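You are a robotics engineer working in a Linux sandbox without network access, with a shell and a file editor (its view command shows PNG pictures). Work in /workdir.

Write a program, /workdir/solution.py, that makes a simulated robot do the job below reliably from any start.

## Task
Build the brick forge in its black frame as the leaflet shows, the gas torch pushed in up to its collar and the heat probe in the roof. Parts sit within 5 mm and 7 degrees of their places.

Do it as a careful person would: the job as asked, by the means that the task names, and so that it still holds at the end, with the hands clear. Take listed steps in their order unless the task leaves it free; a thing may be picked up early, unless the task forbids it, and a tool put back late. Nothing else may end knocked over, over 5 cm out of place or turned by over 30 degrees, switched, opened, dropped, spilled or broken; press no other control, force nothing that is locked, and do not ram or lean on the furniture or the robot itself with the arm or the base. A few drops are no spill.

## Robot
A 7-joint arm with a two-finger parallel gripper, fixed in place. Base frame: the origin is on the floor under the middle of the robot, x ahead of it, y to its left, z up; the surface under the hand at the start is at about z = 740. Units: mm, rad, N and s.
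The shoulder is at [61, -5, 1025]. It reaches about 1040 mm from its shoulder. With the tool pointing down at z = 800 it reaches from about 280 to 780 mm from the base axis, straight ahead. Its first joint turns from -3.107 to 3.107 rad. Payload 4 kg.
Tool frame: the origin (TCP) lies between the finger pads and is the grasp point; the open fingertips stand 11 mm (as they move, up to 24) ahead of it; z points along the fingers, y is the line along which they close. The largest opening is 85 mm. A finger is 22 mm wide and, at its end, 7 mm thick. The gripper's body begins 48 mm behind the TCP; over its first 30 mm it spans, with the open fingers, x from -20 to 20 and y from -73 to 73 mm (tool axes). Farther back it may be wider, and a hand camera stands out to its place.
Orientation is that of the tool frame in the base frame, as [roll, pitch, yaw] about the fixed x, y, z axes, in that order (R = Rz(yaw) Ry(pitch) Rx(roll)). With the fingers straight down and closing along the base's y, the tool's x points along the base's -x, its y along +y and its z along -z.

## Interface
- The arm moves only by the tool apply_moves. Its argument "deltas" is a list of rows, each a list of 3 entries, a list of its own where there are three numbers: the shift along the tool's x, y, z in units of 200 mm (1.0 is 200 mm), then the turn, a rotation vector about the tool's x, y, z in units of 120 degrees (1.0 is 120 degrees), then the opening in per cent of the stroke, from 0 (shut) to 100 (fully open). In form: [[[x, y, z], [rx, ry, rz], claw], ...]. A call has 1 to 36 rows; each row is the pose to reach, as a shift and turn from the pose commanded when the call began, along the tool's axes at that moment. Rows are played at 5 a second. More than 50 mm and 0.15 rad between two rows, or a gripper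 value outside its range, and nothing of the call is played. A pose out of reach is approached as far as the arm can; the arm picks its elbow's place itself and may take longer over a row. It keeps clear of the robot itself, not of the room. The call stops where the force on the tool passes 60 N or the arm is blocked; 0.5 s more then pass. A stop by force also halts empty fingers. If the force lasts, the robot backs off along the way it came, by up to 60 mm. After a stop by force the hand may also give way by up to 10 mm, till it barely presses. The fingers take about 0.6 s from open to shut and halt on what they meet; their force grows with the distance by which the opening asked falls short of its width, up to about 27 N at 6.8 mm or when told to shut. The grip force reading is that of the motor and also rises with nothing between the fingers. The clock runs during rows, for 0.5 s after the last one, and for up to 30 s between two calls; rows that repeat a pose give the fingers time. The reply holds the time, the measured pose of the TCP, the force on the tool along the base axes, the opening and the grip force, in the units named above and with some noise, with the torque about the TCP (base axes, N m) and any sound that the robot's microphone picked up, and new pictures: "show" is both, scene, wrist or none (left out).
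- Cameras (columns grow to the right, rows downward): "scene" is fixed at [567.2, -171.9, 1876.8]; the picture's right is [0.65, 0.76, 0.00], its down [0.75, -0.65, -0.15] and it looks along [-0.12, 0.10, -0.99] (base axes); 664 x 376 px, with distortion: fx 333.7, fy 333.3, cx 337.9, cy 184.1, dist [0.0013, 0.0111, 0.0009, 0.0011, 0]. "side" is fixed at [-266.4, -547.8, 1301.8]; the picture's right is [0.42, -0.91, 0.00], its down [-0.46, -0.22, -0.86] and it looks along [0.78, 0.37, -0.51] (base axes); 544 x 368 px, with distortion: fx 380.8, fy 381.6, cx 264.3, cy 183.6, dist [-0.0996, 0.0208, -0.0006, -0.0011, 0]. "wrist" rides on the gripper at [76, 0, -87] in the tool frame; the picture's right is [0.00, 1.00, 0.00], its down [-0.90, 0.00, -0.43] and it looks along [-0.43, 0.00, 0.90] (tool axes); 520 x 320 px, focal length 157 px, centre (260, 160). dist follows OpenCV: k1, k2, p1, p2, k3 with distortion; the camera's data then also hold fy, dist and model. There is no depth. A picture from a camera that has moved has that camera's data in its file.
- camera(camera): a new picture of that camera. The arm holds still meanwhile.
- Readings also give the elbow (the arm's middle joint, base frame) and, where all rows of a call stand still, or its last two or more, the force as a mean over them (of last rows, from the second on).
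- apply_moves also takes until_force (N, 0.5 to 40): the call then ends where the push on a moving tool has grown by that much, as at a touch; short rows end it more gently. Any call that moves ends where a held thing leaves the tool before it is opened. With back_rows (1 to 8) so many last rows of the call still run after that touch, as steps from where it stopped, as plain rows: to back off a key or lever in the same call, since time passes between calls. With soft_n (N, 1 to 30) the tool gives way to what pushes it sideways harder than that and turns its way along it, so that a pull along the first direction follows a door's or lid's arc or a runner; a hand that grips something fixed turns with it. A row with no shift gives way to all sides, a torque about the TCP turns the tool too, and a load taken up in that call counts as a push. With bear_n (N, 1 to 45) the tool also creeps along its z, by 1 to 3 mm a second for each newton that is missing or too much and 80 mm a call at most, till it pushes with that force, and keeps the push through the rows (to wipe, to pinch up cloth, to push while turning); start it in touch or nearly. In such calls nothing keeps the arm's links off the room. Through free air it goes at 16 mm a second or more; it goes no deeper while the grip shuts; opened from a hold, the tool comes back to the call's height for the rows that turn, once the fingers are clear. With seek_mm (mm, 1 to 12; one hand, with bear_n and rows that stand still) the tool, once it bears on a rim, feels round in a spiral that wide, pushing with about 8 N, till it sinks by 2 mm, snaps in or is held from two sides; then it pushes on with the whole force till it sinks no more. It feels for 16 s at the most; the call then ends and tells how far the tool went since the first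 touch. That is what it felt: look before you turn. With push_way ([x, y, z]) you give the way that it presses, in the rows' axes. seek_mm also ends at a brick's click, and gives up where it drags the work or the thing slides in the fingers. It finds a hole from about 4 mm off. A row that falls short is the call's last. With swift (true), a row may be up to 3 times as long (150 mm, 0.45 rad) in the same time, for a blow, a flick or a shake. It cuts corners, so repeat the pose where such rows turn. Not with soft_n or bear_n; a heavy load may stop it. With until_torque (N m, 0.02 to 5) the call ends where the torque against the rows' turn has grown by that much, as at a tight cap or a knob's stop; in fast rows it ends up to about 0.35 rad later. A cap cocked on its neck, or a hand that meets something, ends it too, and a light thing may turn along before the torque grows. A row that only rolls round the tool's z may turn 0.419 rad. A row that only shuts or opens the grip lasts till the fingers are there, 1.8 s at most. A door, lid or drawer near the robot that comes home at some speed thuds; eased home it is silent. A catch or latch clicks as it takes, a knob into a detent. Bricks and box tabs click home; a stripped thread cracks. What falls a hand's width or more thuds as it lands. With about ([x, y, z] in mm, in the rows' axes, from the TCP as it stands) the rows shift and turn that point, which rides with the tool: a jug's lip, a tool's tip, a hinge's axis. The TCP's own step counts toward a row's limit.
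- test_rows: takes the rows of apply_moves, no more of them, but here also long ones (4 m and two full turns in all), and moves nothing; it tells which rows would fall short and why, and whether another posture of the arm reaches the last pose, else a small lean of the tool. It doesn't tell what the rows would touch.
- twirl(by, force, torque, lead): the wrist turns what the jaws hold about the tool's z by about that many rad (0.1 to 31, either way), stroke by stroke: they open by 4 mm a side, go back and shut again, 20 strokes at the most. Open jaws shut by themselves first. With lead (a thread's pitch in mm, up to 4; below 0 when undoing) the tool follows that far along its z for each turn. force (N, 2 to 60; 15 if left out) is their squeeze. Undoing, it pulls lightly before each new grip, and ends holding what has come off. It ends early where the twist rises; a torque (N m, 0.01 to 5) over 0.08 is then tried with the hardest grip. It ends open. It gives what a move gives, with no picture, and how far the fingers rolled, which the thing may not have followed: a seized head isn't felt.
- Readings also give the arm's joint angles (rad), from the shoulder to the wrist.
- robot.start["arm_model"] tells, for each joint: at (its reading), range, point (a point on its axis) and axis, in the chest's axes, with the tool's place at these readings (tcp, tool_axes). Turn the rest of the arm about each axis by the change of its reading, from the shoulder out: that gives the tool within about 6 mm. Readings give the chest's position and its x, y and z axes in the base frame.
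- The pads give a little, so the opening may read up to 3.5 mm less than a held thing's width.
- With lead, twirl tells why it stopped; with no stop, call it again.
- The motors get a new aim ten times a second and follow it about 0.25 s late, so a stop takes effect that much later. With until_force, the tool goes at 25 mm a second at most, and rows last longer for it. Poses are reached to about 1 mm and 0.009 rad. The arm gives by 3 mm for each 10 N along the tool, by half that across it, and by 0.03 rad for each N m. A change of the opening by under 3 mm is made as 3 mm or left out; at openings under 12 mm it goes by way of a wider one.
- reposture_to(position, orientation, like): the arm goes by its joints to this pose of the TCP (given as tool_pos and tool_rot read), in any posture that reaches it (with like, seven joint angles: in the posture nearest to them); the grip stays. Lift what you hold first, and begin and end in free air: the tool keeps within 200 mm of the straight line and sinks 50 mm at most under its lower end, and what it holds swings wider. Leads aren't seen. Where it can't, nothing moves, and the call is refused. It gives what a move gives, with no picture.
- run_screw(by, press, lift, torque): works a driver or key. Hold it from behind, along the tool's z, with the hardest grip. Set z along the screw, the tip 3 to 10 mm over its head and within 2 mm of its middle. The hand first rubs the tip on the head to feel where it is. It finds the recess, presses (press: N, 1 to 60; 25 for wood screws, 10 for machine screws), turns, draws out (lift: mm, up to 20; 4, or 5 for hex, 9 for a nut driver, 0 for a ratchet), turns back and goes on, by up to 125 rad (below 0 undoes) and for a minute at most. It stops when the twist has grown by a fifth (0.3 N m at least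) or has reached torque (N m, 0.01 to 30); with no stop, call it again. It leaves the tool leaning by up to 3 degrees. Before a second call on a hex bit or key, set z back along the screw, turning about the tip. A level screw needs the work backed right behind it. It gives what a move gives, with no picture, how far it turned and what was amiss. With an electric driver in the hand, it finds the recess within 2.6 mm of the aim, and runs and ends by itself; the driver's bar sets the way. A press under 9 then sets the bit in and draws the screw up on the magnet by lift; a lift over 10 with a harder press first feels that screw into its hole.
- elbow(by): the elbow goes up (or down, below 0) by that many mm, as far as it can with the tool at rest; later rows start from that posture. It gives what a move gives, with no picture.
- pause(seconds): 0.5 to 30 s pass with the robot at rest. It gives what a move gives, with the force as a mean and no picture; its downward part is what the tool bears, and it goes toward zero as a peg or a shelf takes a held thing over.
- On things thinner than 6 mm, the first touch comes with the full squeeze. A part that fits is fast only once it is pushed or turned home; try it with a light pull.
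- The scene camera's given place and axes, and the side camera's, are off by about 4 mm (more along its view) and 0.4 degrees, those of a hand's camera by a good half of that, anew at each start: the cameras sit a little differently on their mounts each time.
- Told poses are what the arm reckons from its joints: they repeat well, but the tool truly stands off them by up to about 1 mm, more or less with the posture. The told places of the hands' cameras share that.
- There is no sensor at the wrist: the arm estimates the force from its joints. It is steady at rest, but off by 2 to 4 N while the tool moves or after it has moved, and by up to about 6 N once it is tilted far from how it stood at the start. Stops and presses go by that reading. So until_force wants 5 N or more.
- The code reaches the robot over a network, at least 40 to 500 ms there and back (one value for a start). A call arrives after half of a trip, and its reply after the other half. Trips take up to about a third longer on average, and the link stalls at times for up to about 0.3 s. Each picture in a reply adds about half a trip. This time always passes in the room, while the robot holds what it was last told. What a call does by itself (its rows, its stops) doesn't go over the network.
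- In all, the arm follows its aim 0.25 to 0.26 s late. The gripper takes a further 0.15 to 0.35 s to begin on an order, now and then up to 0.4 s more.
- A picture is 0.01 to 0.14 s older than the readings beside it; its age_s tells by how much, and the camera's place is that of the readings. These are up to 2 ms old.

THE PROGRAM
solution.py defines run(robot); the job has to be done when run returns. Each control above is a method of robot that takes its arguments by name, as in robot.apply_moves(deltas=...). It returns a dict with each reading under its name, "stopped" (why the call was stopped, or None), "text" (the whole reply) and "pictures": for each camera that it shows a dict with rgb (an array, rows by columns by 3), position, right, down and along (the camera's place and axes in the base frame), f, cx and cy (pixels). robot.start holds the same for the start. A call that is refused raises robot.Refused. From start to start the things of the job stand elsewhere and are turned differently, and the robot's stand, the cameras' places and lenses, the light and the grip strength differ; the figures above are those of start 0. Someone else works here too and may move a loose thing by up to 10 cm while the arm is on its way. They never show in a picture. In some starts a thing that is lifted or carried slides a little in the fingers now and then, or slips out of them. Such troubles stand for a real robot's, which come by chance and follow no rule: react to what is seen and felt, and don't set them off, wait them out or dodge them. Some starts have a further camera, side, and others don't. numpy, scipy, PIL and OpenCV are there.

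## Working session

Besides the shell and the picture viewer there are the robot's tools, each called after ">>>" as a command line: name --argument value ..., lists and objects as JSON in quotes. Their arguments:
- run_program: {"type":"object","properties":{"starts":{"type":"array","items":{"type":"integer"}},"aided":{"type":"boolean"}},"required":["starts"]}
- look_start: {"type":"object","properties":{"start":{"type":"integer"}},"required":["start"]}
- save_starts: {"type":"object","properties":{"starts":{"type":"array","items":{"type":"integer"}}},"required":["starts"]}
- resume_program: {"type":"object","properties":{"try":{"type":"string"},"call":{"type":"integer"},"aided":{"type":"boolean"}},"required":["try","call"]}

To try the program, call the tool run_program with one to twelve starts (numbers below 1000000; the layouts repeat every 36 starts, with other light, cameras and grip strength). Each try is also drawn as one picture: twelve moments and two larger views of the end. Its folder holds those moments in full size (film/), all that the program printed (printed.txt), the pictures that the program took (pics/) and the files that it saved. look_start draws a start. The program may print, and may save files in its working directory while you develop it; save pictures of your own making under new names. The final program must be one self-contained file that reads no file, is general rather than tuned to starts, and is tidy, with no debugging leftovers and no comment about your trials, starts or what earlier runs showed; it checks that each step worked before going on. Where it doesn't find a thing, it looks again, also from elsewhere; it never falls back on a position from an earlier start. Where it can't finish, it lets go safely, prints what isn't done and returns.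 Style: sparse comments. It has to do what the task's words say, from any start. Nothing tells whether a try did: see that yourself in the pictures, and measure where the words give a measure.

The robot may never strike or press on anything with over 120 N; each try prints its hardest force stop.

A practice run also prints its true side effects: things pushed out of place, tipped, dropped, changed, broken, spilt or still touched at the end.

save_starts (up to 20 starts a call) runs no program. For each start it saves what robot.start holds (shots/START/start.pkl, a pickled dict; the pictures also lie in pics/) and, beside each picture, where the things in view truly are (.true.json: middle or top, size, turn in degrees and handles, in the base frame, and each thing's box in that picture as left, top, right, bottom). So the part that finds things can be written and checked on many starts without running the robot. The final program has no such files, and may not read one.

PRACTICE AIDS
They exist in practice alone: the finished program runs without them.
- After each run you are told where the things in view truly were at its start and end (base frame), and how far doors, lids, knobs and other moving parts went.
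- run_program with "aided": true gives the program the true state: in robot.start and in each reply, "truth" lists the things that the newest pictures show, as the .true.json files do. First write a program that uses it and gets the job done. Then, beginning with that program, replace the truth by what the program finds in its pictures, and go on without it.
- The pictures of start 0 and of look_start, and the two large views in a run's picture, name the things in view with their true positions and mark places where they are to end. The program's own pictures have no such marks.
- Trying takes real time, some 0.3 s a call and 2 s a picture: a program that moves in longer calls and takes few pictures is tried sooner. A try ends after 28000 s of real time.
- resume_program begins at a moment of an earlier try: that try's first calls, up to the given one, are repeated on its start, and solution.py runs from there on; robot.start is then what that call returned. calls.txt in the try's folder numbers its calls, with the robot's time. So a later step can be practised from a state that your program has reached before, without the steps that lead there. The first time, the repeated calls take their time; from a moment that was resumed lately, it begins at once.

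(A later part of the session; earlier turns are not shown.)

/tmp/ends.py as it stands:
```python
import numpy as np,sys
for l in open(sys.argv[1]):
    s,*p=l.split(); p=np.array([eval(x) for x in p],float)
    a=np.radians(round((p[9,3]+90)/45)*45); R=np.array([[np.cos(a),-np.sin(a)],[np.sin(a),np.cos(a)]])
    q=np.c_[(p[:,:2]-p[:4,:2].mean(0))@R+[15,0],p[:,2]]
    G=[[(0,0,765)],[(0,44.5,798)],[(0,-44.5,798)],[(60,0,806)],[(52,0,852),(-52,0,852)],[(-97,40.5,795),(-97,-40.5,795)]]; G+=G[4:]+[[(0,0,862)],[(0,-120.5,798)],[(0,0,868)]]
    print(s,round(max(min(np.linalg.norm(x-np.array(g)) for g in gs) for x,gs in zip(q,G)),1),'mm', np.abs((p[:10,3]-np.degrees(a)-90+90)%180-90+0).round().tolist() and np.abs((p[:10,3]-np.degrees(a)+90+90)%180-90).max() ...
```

View /workdir/runs/059_start21635/film.png

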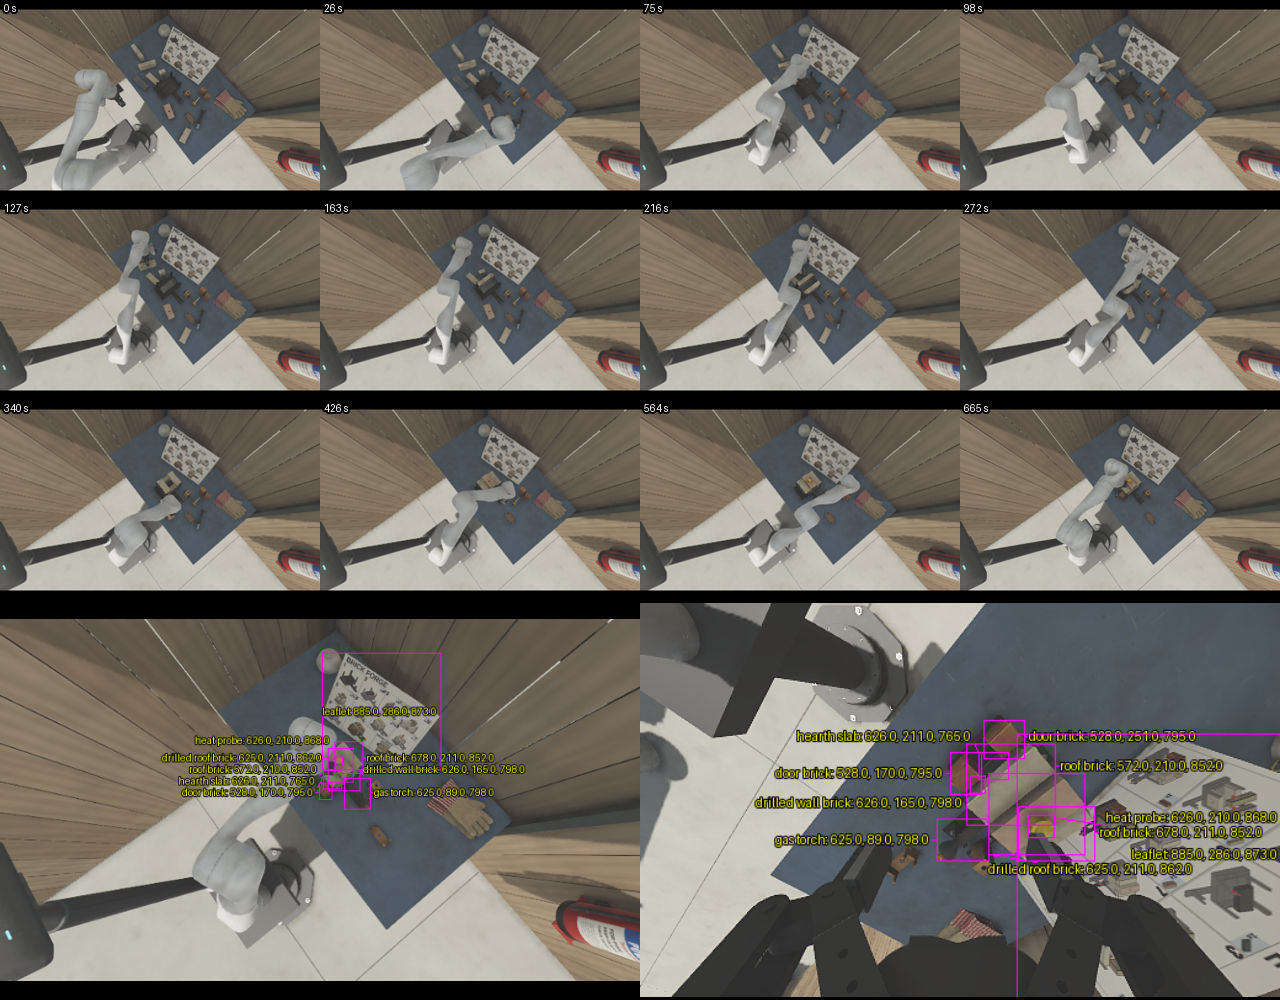

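>>> run_program --starts '[21600,21601,21602,21603,21604,21605,21606,21607,21608,21609,21610,21611]' --aided false

```text
start 21600: the program ran to its end; ended at 618 s after 356 calls; force stops 0; side effects: none; picture: runs/060_start21600/film.png
truly, at the start (base frame, mm): hearth slab middle [733.0, -150.0, 751.0], turned 93.0 degrees; plain wall brick middle [535.0, -14.0, 778.0], turned -84.0 degrees; drilled wall brick middle [739.0, 125.0, 778.0], turned 141.0 degrees; back brick middle [416.0, -110.0, 770.0], turned 17.0 degrees; roof brick middle [789.0, 25.0, 756.0], turned 55.0 degrees; door brick middle [248.0, -266.0, 781.0], turned 133.0 degrees; roof brick middle [198.0, -391.0, 756.0], turned -123.0 degrees; door brick middle [309.0, -223.0, 781.0], turned -25.0 degrees; drilled roof brick middle [426.0, -471.0, 766.0], turned -108.0 degrees; gas torch middle [389.0, -312.0, 759.0], turned 78.0 degrees; heat probe middle [662.0, -235.0, 750.0], turned 154.0 degrees
truly, at the end (base frame, mm): hearth slab middle [556.0, -188.0, 765.0], turned 45.0 degrees; plain wall brick middle [588.0, -156.0, 798.0], turned 45.0 degrees; drilled wall brick middle [523.0, -220.0, 798.0], turned -135.0 degrees; back brick middle [599.0, -230.0, 806.0], turned 45.0 degrees; roof brick middle [593.0, -224.0, 852.0], turned -135.0 degrees; door brick middle [458.0, -148.0, 795.0], turned 45.0 degrees; roof brick middle [518.0, -150.0, 852.0], turned -135.0 degrees; door brick middle [515.0, -90.0, 795.0], turned -135.0 degrees; drilled roof brick middle [555.0, -188.0, 862.0], turned 45.0 degrees; gas torch middle [469.0, -274.0, 798.0], turned -135.0 degrees; heat probe middle [555.0, -189.0, 868.0], turned 81.0 degrees; leaflet middle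 [748.0, -473.0, 873.0], turned -136.0 degrees
the forge is built

start 21601: the program ran to its end; ended at 828 s after 447 calls; force stops 0; side effects: none; picture: runs/060_start21601/film.png
truly, at the start (base frame, mm): hearth slab middle [392.0, 302.0, 751.0], turned -84.0 degrees; plain wall brick middle [676.0, 150.0, 778.0], turned 172.0 degrees; drilled wall brick middle [642.0, 517.0, 778.0], turned 58.0 degrees; back brick middle [365.0, -68.0, 770.0], turned -166.0 degrees; roof brick middle [440.0, 482.0, 756.0], turned 52.0 degrees; door brick middle [338.0, 194.0, 781.0], turned -91.0 degrees; roof brick middle [555.0, -249.0, 756.0], turned 90.0 degrees; door brick middle [452.0, 28.0, 781.0], turned -126.0 degrees; drilled roof brick middle [622.0, -100.0, 766.0], turned -27.0 degrees; gas torch middle [495.0, -165.0, 776.0], turned -90.0 degrees; heat probe middle [689.0, -219.0, 750.0], turned 19.0 degrees
truly, at the end (base frame, mm): hearth slab middle [526.0, 161.0, 765.0], turned 90.0 degrees; plain wall brick middle [526.0, 206.0, 798.0], turned -90.0 degrees; drilled wall brick middle [526.0, 115.0, 798.0], turned -90.0 degrees; back brick middle [586.0, 160.0, 806.0], turned -90.0 degrees; roof brick middle [578.0, 161.0, 852.0], turned -90.0 degrees; door brick middle [429.0, 202.0, 795.0], turned 90.0 degrees; roof brick middle [473.0, 161.0, 852.0], turned -90.0 degrees; door brick middle [427.0, 121.0, 795.0], turned 90.0 degrees; drilled roof brick middle [525.0, 161.0, 862.0], turned -90.0 degrees; gas torch middle [526.0, 39.0, 798.0], turned -90.0 degrees; heat probe middle [526.0, 160.0, 868.0], turned -28.0 degrees; leaflet middle [829.0, 107.0, 873.0], turned -90.0 degrees
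plain wall: the wall brick has slipped out of the fingers
front roof brick: the roof brick has slipped out of the fingers
the forge is built

start 21602: the program ran to its end; ended at 629 s after 340 calls; force stops 0; side effects: none; picture: runs/060_start21602/film.png
truly, at the start (base frame, mm): hearth slab middle [377.0, 134.0, 751.0], turned -3.0 degrees; plain wall brick middle [445.0, 354.0, 778.0], turned -178.0 degrees; drilled wall brick middle [559.0, 372.0, 778.0], turned 72.0 degrees; back brick middle [485.0, 229.0, 770.0], turned -119.0 degrees; roof brick middle [614.0, 512.0, 756.0], turned 87.0 degrees; door brick middle [643.0, 220.0, 781.0], turned -115.0 degrees; roof brick middle [440.0, -263.0, 756.0], turned -45.0 degrees; door brick middle [660.0, -172.0, 781.0], turned -142.0 degrees; drilled roof brick middle [687.0, -304.0, 766.0], turned 175.0 degrees; gas torch middle [545.0, -215.0, 776.0], turned -90.0 degrees; heat probe middle [721.0, 12.0, 750.0], turned -170.0 degrees
truly, at the end (base frame, mm): hearth slab middle [576.0, 110.0, 765.0], turned -90.0 degrees; plain wall brick middle [575.0, 156.0, 798.0], turned -90.0 degrees; drilled wall brick middle [576.0, 65.0, 798.0], turned 90.0 degrees; back brick middle [635.0, 111.0, 806.0], turned 90.0 degrees; roof brick middle [628.0, 110.0, 852.0], turned -90.0 degrees; door brick middle [478.0, 151.0, 795.0], turned -90.0 degrees; roof brick middle [522.0, 110.0, 852.0], turned -90.0 degrees; door brick middle [479.0, 69.0, 795.0], turned 90.0 degrees; drilled roof brick middle [574.0, 111.0, 862.0], turned -90.0 degrees; gas torch middle [575.0, -11.0, 798.0], turned -90.0 degrees; heat probe middle [575.0, 111.0, 868.0], turned 173.0 degrees; leaflet middle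 [887.0, 59.0, 873.0], turned -89.0 degrees
the forge is built

start 21603: the program ran to its end; ended at 844 s after 480 calls; force stops 0; side effects: none; picture: runs/060_start21603/film.png
truly, at the start (base frame, mm): hearth slab middle [554.0, 402.0, 751.0], turned -69.0 degrees; plain wall brick middle [731.0, 499.0, 778.0], turned 26.0 degrees; drilled wall brick middle [608.0, 556.0, 778.0], turned 2.0 degrees; back brick middle [701.0, 350.0, 770.0], turned 132.0 degrees; roof brick middle [468.0, 568.0, 756.0], turned -135.0 degrees; door brick middle [382.0, -68.0, 781.0], turned 143.0 degrees; roof brick middle [486.0, -205.0, 756.0], turned 124.0 degrees; door brick middle [538.0, 140.0, 781.0], turned -92.0 degrees; drilled roof brick middle [616.0, -3.0, 766.0], turned -25.0 degrees; gas torch middle [753.0, 130.0, 759.0], turned 82.0 degrees; heat probe middle [682.0, 175.0, 750.0], turned 31.0 degrees
truly, at the end (base frame, mm): hearth slab middle [576.0, 261.0, 765.0], turned -90.0 degrees; plain wall brick middle [574.0, 305.0, 798.0], turned -90.0 degrees; drilled wall brick middle [576.0, 217.0, 798.0], turned 90.0 degrees; back brick middle [635.0, 261.0, 806.0], turned -90.0 degrees; roof brick middle [628.0, 260.0, 852.0], turned 90.0 degrees; door brick middle [478.0, 301.0, 795.0], turned -90.0 degrees; roof brick middle [523.0, 260.0, 852.0], turned -90.0 degrees; door brick middle [478.0, 219.0, 795.0], turned -90.0 degrees; drilled roof brick middle [575.0, 260.0, 862.0], turned -90.0 degrees; gas torch middle [575.0, 139.0, 798.0], turned -90.0 degrees; heat probe middle [575.0, 260.0, 868.0], turned 57.0 degrees
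drilled wall: the wall brick has slipped out of the fingers
drilled roof brick: the drilled roof brick has slipped out of the fingers
heat probe: no free way for the arm
the forge is built

start 21604: the program ran to its end; ended at 712 s after 415 calls; force stops 0; side effects: none; picture: runs/060_start21604/film.png
truly, at the start (base frame, mm): hearth slab middle [681.0, 117.0, 751.0], turned -4.0 degrees; plain wall brick middle [447.0, 470.0, 778.0], turned 65.0 degrees; drilled wall brick middle [521.0, 257.0, 778.0], turned -122.0 degrees; back brick middle [333.0, 132.0, 770.0], turned -55.0 degrees; roof brick middle [358.0, 266.0, 756.0], turned -21.0 degrees; door brick middle [349.0, -168.0, 781.0], turned -48.0 degrees; roof brick middle [384.0, -355.0, 756.0], turned 75.0 degrees; door brick middle [354.0, 26.0, 781.0], turned 148.0 degrees; drilled roof brick middle [676.0, -177.0, 766.0], turned -108.0 degrees; gas torch middle [477.0, -92.0, 761.0], turned 37.0 degrees; heat probe middle [487.0, 167.0, 750.0], turned -96.0 degrees
truly, at the end (base frame, mm): hearth slab middle [525.0, 60.0, 765.0], turned -90.0 degrees; plain wall brick middle [525.0, 105.0, 798.0], turned 90.0 degrees; drilled wall brick middle [526.0, 16.0, 798.0], turned -90.0 degrees; back brick middle [585.0, 60.0, 806.0], turned 90.0 degrees; roof brick middle [578.0, 61.0, 852.0], turned 90.0 degrees; door brick middle [429.0, 20.0, 795.0], turned 90.0 degrees; roof brick middle [472.0, 60.0, 852.0], turned 90.0 degrees; door brick middle [429.0, 101.0, 795.0], turned -90.0 degrees; drilled roof brick middle [525.0, 61.0, 862.0], turned 91.0 degrees; gas torch middle [526.0, -61.0, 798.0], turned -90.0 degrees; heat probe middle [524.0, 62.0, 868.0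], turned 170.0 degrees; leaflet middle [847.0, 83.0, 873.0], turned -94.0 degrees
drilled wall: the wall brick has slipped out of the fingers
back roof brick: the fingers did not close on the roof brick
the forge is built

start 21605: the program ran to its end; ended at 766 s after 426 calls; force stops 0; side effects: none; picture: runs/060_start21605/film.png
truly, at the start (base frame, mm): hearth slab middle [304.0, 58.0, 751.0], turned 19.0 degrees; plain wall brick middle [515.0, 507.0, 778.0], turned 97.0 degrees; drilled wall brick middle [479.0, 322.0, 778.0], turned -75.0 degrees; back brick middle [603.0, 235.0, 770.0], turned -17.0 degrees; roof brick middle [341.0, 481.0, 756.0], turned 69.0 degrees; door brick middle [595.0, 169.0, 781.0], turned 25.0 degrees; roof brick middle [325.0, -304.0, 756.0], turned 18.0 degrees; door brick middle [290.0, -180.0, 781.0], turned 68.0 degrees; drilled roof brick middle [334.0, -72.0, 766.0], turned -4.0 degrees; gas torch middle [445.0, -215.0, 776.0], turned -90.0 degrees; heat probe middle [580.0, -193.0, 750.0], turned 48.0 degrees; leaflet middle [777.0, 148.0, 873.0], turned -93.0 degrees
truly, at the end (base frame, mm): hearth slab middle [476.0, 111.0, 765.0], turned 90.0 degrees; plain wall brick middle [474.0, 156.0, 798.0], turned -90.0 degrees; drilled wall brick middle [475.0, 66.0, 798.0], turned 90.0 degrees; back brick middle [536.0, 111.0, 806.0], turned 90.0 degrees; roof brick middle [527.0, 111.0, 852.0], turned -90.0 degrees; door brick middle [377.0, 151.0, 795.0], turned 90.0 degrees; roof brick middle [423.0, 111.0, 852.0], turned 90.0 degrees; door brick middle [378.0, 71.0, 795.0], turned -90.0 degrees; drilled roof brick middle [475.0, 111.0, 862.0], turned -90.0 degrees; gas torch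 middle [474.0, -11.0, 798.0], turned -90.0 degrees; heat probe middle [475.0, 110.0, 868.0], turned -36.0 degrees; leaflet middle [777.0, 148.0, 873.0], turned -93.0 degrees
left door: the door brick is not where it was
the forge is built

start 21606: the program ran to its end; ended at 789 s after 451 calls; force stops 0; side effects: none; picture: runs/060_start21606/film.png
truly, at the start (base frame, mm): hearth slab middle [214.0, 725.0, 751.0], turned -65.0 degrees; plain wall brick middle [413.0, 575.0, 778.0], turned -13.0 degrees; drilled wall brick middle [304.0, 659.0, 778.0], turned -27.0 degrees; back brick middle [370.0, 189.0, 770.0], turned -37.0 degrees; roof brick middle [216.0, 505.0, 756.0], turned -85.0 degrees; door brick middle [268.0, 357.0, 781.0], turned 92.0 degrees; roof brick middle [667.0, -74.0, 756.0], turned -148.0 degrees; door brick middle [481.0, 59.0, 781.0], turned 1.0 degrees; drilled roof brick middle [605.0, 419.0, 766.0], turned 119.0 degrees; gas torch middle [679.0, 92.0, 776.0], turned -45.0 degrees; heat probe middle [504.0, 164.0, 750.0], turned -71.0 degrees
truly, at the end (base frame, mm): hearth slab middle [470.0, 344.0, 765.0], turned 135.0 degrees; plain wall brick middle [439.0, 376.0, 798.0], turned -45.0 degrees; drilled wall brick middle [501.0, 313.0, 798.0], turned -45.0 degrees; back brick middle [512.0, 388.0, 806.0], turned 135.0 degrees; roof brick middle [507.0, 381.0, 852.0], turned -45.0 degrees; door brick middle [373.0, 304.0, 795.0], turned -45.0 degrees; roof brick middle [433.0, 306.0, 852.0], turned 135.0 degrees; door brick middle [431.0, 246.0, 795.0], turned 135.0 degrees; drilled roof brick middle [469.0, 343.0, 862.0], turned 135.0 degrees; gas torch middle [557.0, 258.0, 798.0],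 turned -45.0 degrees; heat probe middle [469.0, 343.0, 868.0], turned 55.0 degrees; leaflet middle [728.0, 543.0, 873.0], turned -47.0 degrees
hearth slab: the hearth slab has slipped out of the fingers
back brick: the fingers did not close on the back brick
the forge is built

start 21607: the program ran to its end; ended at 622 s after 340 calls; force stops 0; side effects: none; picture: runs/060_start21607/film.png
truly, at the start (base frame, mm): hearth slab middle [441.0, 545.0, 751.0], turned -92.0 degrees; plain wall brick middle [230.0, 430.0, 778.0], turned 125.0 degrees; drilled wall brick middle [318.0, 712.0, 778.0], turned -155.0 degrees; back brick middle [287.0, 366.0, 770.0], turned 151.0 degrees; roof brick middle [156.0, 591.0, 756.0], turned 40.0 degrees; door brick middle [407.0, 148.0, 781.0], turned 97.0 degrees; roof brick middle [582.0, 30.0, 756.0], turned -10.0 degrees; door brick middle [732.0, 30.0, 781.0], turned -132.0 degrees; drilled roof brick middle [762.0, 134.0, 766.0], turned 107.0 degrees; gas torch middle [302.0, 263.0, 759.0], turned 133.0 degrees; heat probe middle [514.0, 133.0, 750.0], turned -48.0 degrees
truly, at the end (base frame, mm): hearth slab middle [470.0, 344.0, 765.0], turned -45.0 degrees; plain wall brick middle [438.0, 375.0, 798.0], turned 135.0 degrees; drilled wall brick middle [502.0, 312.0, 798.0], turned -45.0 degrees; back brick middle [514.0, 386.0, 806.0], turned 135.0 degrees; roof brick middle [433.0, 306.0, 852.0], turned 135.0 degrees; door brick middle [373.0, 304.0, 795.0], turned 135.0 degrees; roof brick middle [507.0, 381.0, 852.0], turned -45.0 degrees; door brick middle [430.0, 247.0, 795.0], turned -45.0 degrees; drilled roof brick middle [471.0, 344.0, 862.0], turned 135.0 degrees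; gas torch middle [556.0, 258.0, 798.0], turned -45.0 degrees; heat probe middle [471.0, 345.0, 868.0], turned 110.0 degrees; leaflet middle [678.0, 578.0, 873.0], turned -46.0 degrees
the forge is built

start 21608: the program ran to its end; ended at 730 s after 358 calls; force stops 0; side effects: none; picture: runs/060_start21608/film.png
truly, at the start (base frame, mm): hearth slab middle [622.0, 257.0, 751.0], turned 25.0 degrees; plain wall brick middle [609.0, 532.0, 778.0], turned -108.0 degrees; drilled wall brick middle [471.0, 442.0, 778.0], turned 94.0 degrees; back brick middle [404.0, 533.0, 770.0], turned -101.0 degrees; roof brick middle [324.0, 610.0, 756.0], turned -109.0 degrees; door brick middle [617.0, 76.0, 781.0], turned 141.0 degrees; roof brick middle [345.0, 155.0, 756.0], turned 141.0 degrees; door brick middle [302.0, 395.0, 781.0], turned 173.0 degrees; drilled roof brick middle [579.0, -112.0, 766.0], turned 151.0 degrees; gas torch middle [467.0, 4.0, 759.0], turned -172.0 degrees; heat probe middle [434.0, -120.0, 750.0], turned 122.0 degrees
truly, at the end (base frame, mm): hearth slab middle [476.0, 311.0, 765.0], turned 90.0 degrees; plain wall brick middle [475.0, 356.0, 798.0], turned -90.0 degrees; drilled wall brick middle [474.0, 267.0, 798.0], turned -90.0 degrees; back brick middle [536.0, 311.0, 806.0], turned -90.0 degrees; roof brick middle [423.0, 311.0, 852.0], turned -90.0 degrees; door brick middle [376.0, 269.0, 795.0], turned -90.0 degrees; roof brick middle [528.0, 309.0, 852.0], turned -90.0 degrees; door brick middle [379.0, 351.0, 795.0], turned -90.0 degrees; drilled roof brick middle [476.0, 311.0, 862.0], turned -90.0 degrees; gas torch middle [475.0, 190.0, 798.0], turned -89.0 degrees; heat probe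 middle [476.0, 310.0, 868.0], turned -147.0 degrees; leaflet middle [797.0, 265.0, 873.0], turned -91.0 degrees
back brick: the back brick is not where it was
the forge is built

start 21609: the program ran to its end; ended at 739 s after 406 calls; force stops 0; side effects: none; picture: runs/060_start21609/film.png
truly, at the start (base frame, mm): hearth slab middle [602.0, 383.0, 751.0], turned -92.0 degrees; plain wall brick middle [645.0, 496.0, 778.0], turned -114.0 degrees; drilled wall brick middle [594.0, 620.0, 778.0], turned -67.0 degrees; back brick middle [713.0, 225.0, 770.0], turned -163.0 degrees; roof brick middle [404.0, 422.0, 756.0], turned -82.0 degrees; door brick middle [405.0, 46.0, 781.0], turned 93.0 degrees; roof brick middle [423.0, -190.0, 756.0], turned 44.0 degrees; door brick middle [478.0, 330.0, 781.0], turned 153.0 degrees; drilled roof brick middle [728.0, 146.0, 766.0], turned -175.0 degrees; gas torch middle [548.0, 26.0, 759.0], turned -4.0 degrees; heat probe middle [498.0, 82.0, 750.0], turned 19.0 degrees
truly, at the end (base frame, mm): hearth slab middle [576.0, 210.0, 765.0], turned 90.0 degrees; plain wall brick middle [575.0, 256.0, 798.0], turned 90.0 degrees; drilled wall brick middle [575.0, 165.0, 798.0], turned 90.0 degrees; back brick middle [635.0, 210.0, 806.0], turned 90.0 degrees; roof brick middle [628.0, 210.0, 852.0], turned -90.0 degrees; door brick middle [479.0, 169.0, 795.0], turned -90.0 degrees; roof brick middle [523.0, 210.0, 852.0], turned -90.0 degrees; door brick middle [478.0, 251.0, 795.0], turned -88.0 degrees; drilled roof brick middle [575.0, 210.0, 862.0], turned -90.0 degrees; gas torch middle [576.0, 89.0, 798.0], turned -90.0 degrees; heat probe middle [575.0, 211.0, 868.0], turned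 146.0 degrees
right door: the door brick has slipped out of the fingers
the forge is built

start 21610: the program ran to its end; ended at 726 s after 397 calls; force stops 0; side effects: none; picture: runs/060_start21610/film.png
truly, at the start (base frame, mm): hearth slab middle [405.0, 267.0, 751.0], turned 98.0 degrees; plain wall brick middle [595.0, 257.0, 778.0], turned -57.0 degrees; drilled wall brick middle [524.0, 388.0, 778.0], turned 78.0 degrees; back brick middle [628.0, 155.0, 770.0], turned 4.0 degrees; roof brick middle [359.0, 499.0, 756.0], turned -56.0 degrees; door brick middle [287.0, 114.0, 781.0], turned -163.0 degrees; roof brick middle [350.0, -344.0, 756.0], turned 31.0 degrees; door brick middle [284.0, -175.0, 781.0], turned -144.0 degrees; drilled roof brick middle [537.0, -317.0, 766.0], turned 111.0 degrees; gas torch middle [392.0, -31.0, 759.0], turned 135.0 degrees; heat probe middle [464.0, -210.0, 754.0], turned -80.0 degrees
truly, at the end (base frame, mm): hearth slab middle [476.0, 110.0, 765.0], turned -90.0 degrees; plain wall brick middle [476.0, 154.0, 798.0], turned -90.0 degrees; drilled wall brick middle [475.0, 65.0, 798.0], turned 90.0 degrees; back brick middle [536.0, 110.0, 806.0], turned -90.0 degrees; roof brick middle [528.0, 111.0, 852.0], turned 90.0 degrees; door brick middle [377.0, 151.0, 795.0], turned -90.0 degrees; roof brick middle [422.0, 111.0, 852.0], turned 90.0 degrees; door brick middle [378.0, 70.0, 795.0], turned 90.0 degrees; drilled roof brick middle [475.0, 111.0, 862.0], turned -90.0 degrees; gas torch middle [475.0, -12.0, 798.0], turned -90.0 degrees; heat probe middle [475.0, 111.0, 868.0], turned 143.0 degrees; leaflet middle [792.0, 26.0, 873.0], turned -87.0 degrees
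heat probe: the heat probe is not where it was
the forge is built

start 21611: the program ran to its end; ended at 702 s after 383 calls; force stops 0; side effects: none; picture: runs/060_start21611/film.png
truly, at the start (base frame, mm): hearth slab middle [404.0, 208.0, 751.0], turned 19.0 degrees; plain wall brick middle [673.0, 288.0, 778.0], turned -34.0 degrees; drilled wall brick middle [670.0, 427.0, 778.0], turned 80.0 degrees; back brick middle [391.0, 74.0, 770.0], turned 163.0 degrees; roof brick middle [486.0, 377.0, 756.0], turned -93.0 degrees; door brick middle [655.0, -131.0, 781.0], turned 58.0 degrees; roof brick middle [391.0, -285.0, 756.0], turned -108.0 degrees; door brick middle [736.0, -156.0, 781.0], turned 150.0 degrees; drilled roof brick middle [725.0, 74.0, 766.0], turned -86.0 degrees; gas torch middle [491.0, -229.0, 759.0], turned -79.0 degrees; heat probe middle [740.0, -42.0, 750.0], turned -57.0 degrees
truly, at the end (base frame, mm): hearth slab middle [576.0, 110.0, 765.0], turned 90.0 degrees; plain wall brick middle [575.0, 156.0, 798.0], turned 90.0 degrees; drilled wall brick middle [576.0, 65.0, 798.0], turned 90.0 degrees; back brick middle [636.0, 111.0, 806.0], turned 90.0 degrees; roof brick middle [628.0, 110.0, 852.0], turned 90.0 degrees; door brick middle [479.0, 151.0, 795.0], turned 90.0 degrees; roof brick middle [522.0, 110.0, 852.0], turned -90.0 degrees; door brick middle [479.0, 70.0, 795.0], turned 90.0 degrees; drilled roof brick middle [575.0, 111.0, 862.0], turned -90.0 degrees; gas torch middle [576.0, -11.0, 798.0], turned -90.0 degrees; heat probe middle [575.0, 110.0, 868.0], turned -11.0 degrees; leaflet middle [890.0, 83.0, 873.0], turned -90.0 degrees
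left door: the door brick has slipped out of the fingers
the forge is built
```

```bash
cd /workdir; cat > /tmp/ends2.txt <<'E'
21600 556,-188,765,45 588,-156,798,45 523,-220,798,-135 599,-230,806,45 593,-224,852,-135 458,-148,795,45 518,-150,852,-135 515,-90,795,-135 555,-188,862,45 469,-274,798,-135 555,-189,868,0
21601 526,161,765,90 526,206,798,-90 526,115,798,-90 586,160,806,-90 578,161,852,-90 429,202,795,90 473,161,852,-90 427,121,795,90 525,161,862,-90 526,39,798,-90 526,160,868,0
21602 576,110,765,-90 575,156,798,-90 576,65,798,90 635,111,806,90 628,110,852,-90 478,151,795,-90 522,110,852,-90 479,69,795,90 574,111,862,-90 575,-11,798,-90 575,111,868,0
21603 576,261,765,-90 574,305,798,-90 576,217,798,90 635,261,806,-90 628,260,852,90 478,301,795,-90 523,260,852,-90 478,219,795,-90 575,260,862,-90 575,139,798,-90 575,260,868,0
21604 525,60,765,-90 525,105,798,90 526,16,798,-90 585,60,806,90 578,61,852,90 429,20,795,90 472,60,852,90 429,101,795,-90 525,61,862,91 526,-61,798,-90 524,62,868,0
21605 476,111,765,90 474,156,798,-90 475,66,798,90 536,111,806,90 527,111,852,-90 377,151,795,90 423,111,852,90 378,71,795,-90 475,111,862,-90 474,-11,798,-90 475,110,868,0
21606 470,344,765,135 439,376,798,-45 501,313,798,-45 512,388,806,135 507,381,852,-45 373,304,795,-45 433,306,852,135 431,246,795,135 469,343,862,135 557,258,798,-45 469,343,868,0
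21607 470,344,765,-45 438,375,798,135 502,312,798,-45 514,386,806,135 433,306,852,135 373,304,795,135 507,381,852,-45 430,247,795,-45 471,344,862,135 556,258,798,-45 471,345,868,0
21608 476,311,765,90 475,356,798,-90 474,267,798,-90 536,311,806,-90 423,311,852,-90 376,269,795,-90 528,309,852,-90 379,351,795,-90 476,311,862,-90 475,190,798,-89 476,310,868,0
21609 576,210,765,90 575,256,798,90 575,165,798,90 635,210,806,90 628,210,852,-90 479,169,795,-90 523,210,852,-90 478,251,795,-88 575,210,862,-90 576,89,798,-90 575,211,868,0
21610 476,110,765,-90 476,154,798,-90 475,65,798,90 536,110,806,-90 528,111,852,90 377,151,795,-90 422,111,852,90 378,70,795,90 475,111,862,-90 475,-12,798,-90 475,111,868,0
21611 576,110,765,90 575,156,798,90 576,65,798,90 636,111,806,90 628,110,852,90 479,151,795,90 522,110,852,-90 479,70,795,90 575,111,862,-90 576,-11,798,-90 575,110,868,0
E
python3 /tmp/ends.py /tmp/ends2.txt
cat runs/059_*/printed.txt runs/060_*/printed.txt | grep -v "is built" | sed 's/.*: //; s/the [a-z ]*\(brick\|slab\|torch\|probe\|wall\)/X/' | sort | uniq -c; grep -l slipped runs/059_*/printed.txt runs/060_*/printed.txt | wc -l
cmp solution.py runs/060_start21611/solution.py && cmp solution.py runs/059_start21624/solution.py && echo same; sed -n 1,18p solution.py; grep -c "open(\|truth\|pickle" solution.py
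```

```text
21600 1.9 mm 0.0 deg
21601 2.2 mm 0.0 deg
21602 1.6 mm 0.0 deg
21603 1.5 mm 0.0 deg
21604 2.2 mm 1.0 deg
21605 2.0 mm 0.0 deg
21606 2.4 mm 0.0 deg
21607 1.5 mm 0.0 deg
21608 2.9 mm 1.0 deg
21609 1.3 mm 2.0 deg
21610 2.2 mm 0.0 deg
21611 1.8 mm 0.0 deg
      4 X
      1 X does not go into its place
     19 X has slipped out of the fingers
      3 X is not where it was
      1 no free way for the arm
      1 something new lies near X
9
same
"""Builds the brick forge: hearth, walls, back, roof, torch, probe, doors. Units: mm, rad, N."""
import collections
import functools
import itertools

import cv2
import numpy as np
from scipy import ndimage
from scipy.spatial.transform import Rotation

TABLE = 740.0
EX, EY, EZ = np.eye(3)


class Trouble(Exception):
    """A step did not go as planned."""


0
```

View /workdir/runs/060_start21603/film.png

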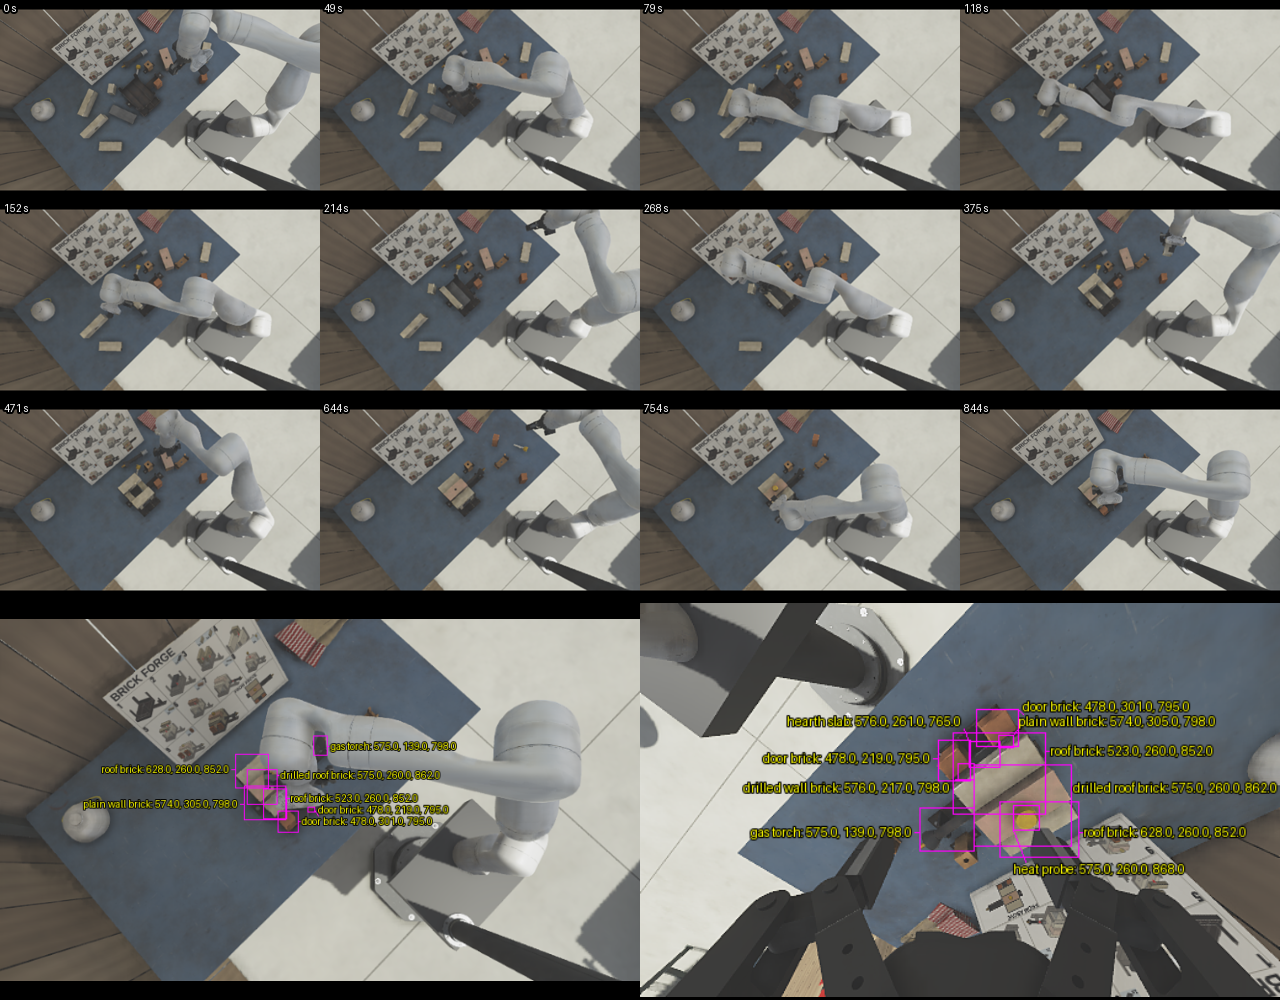

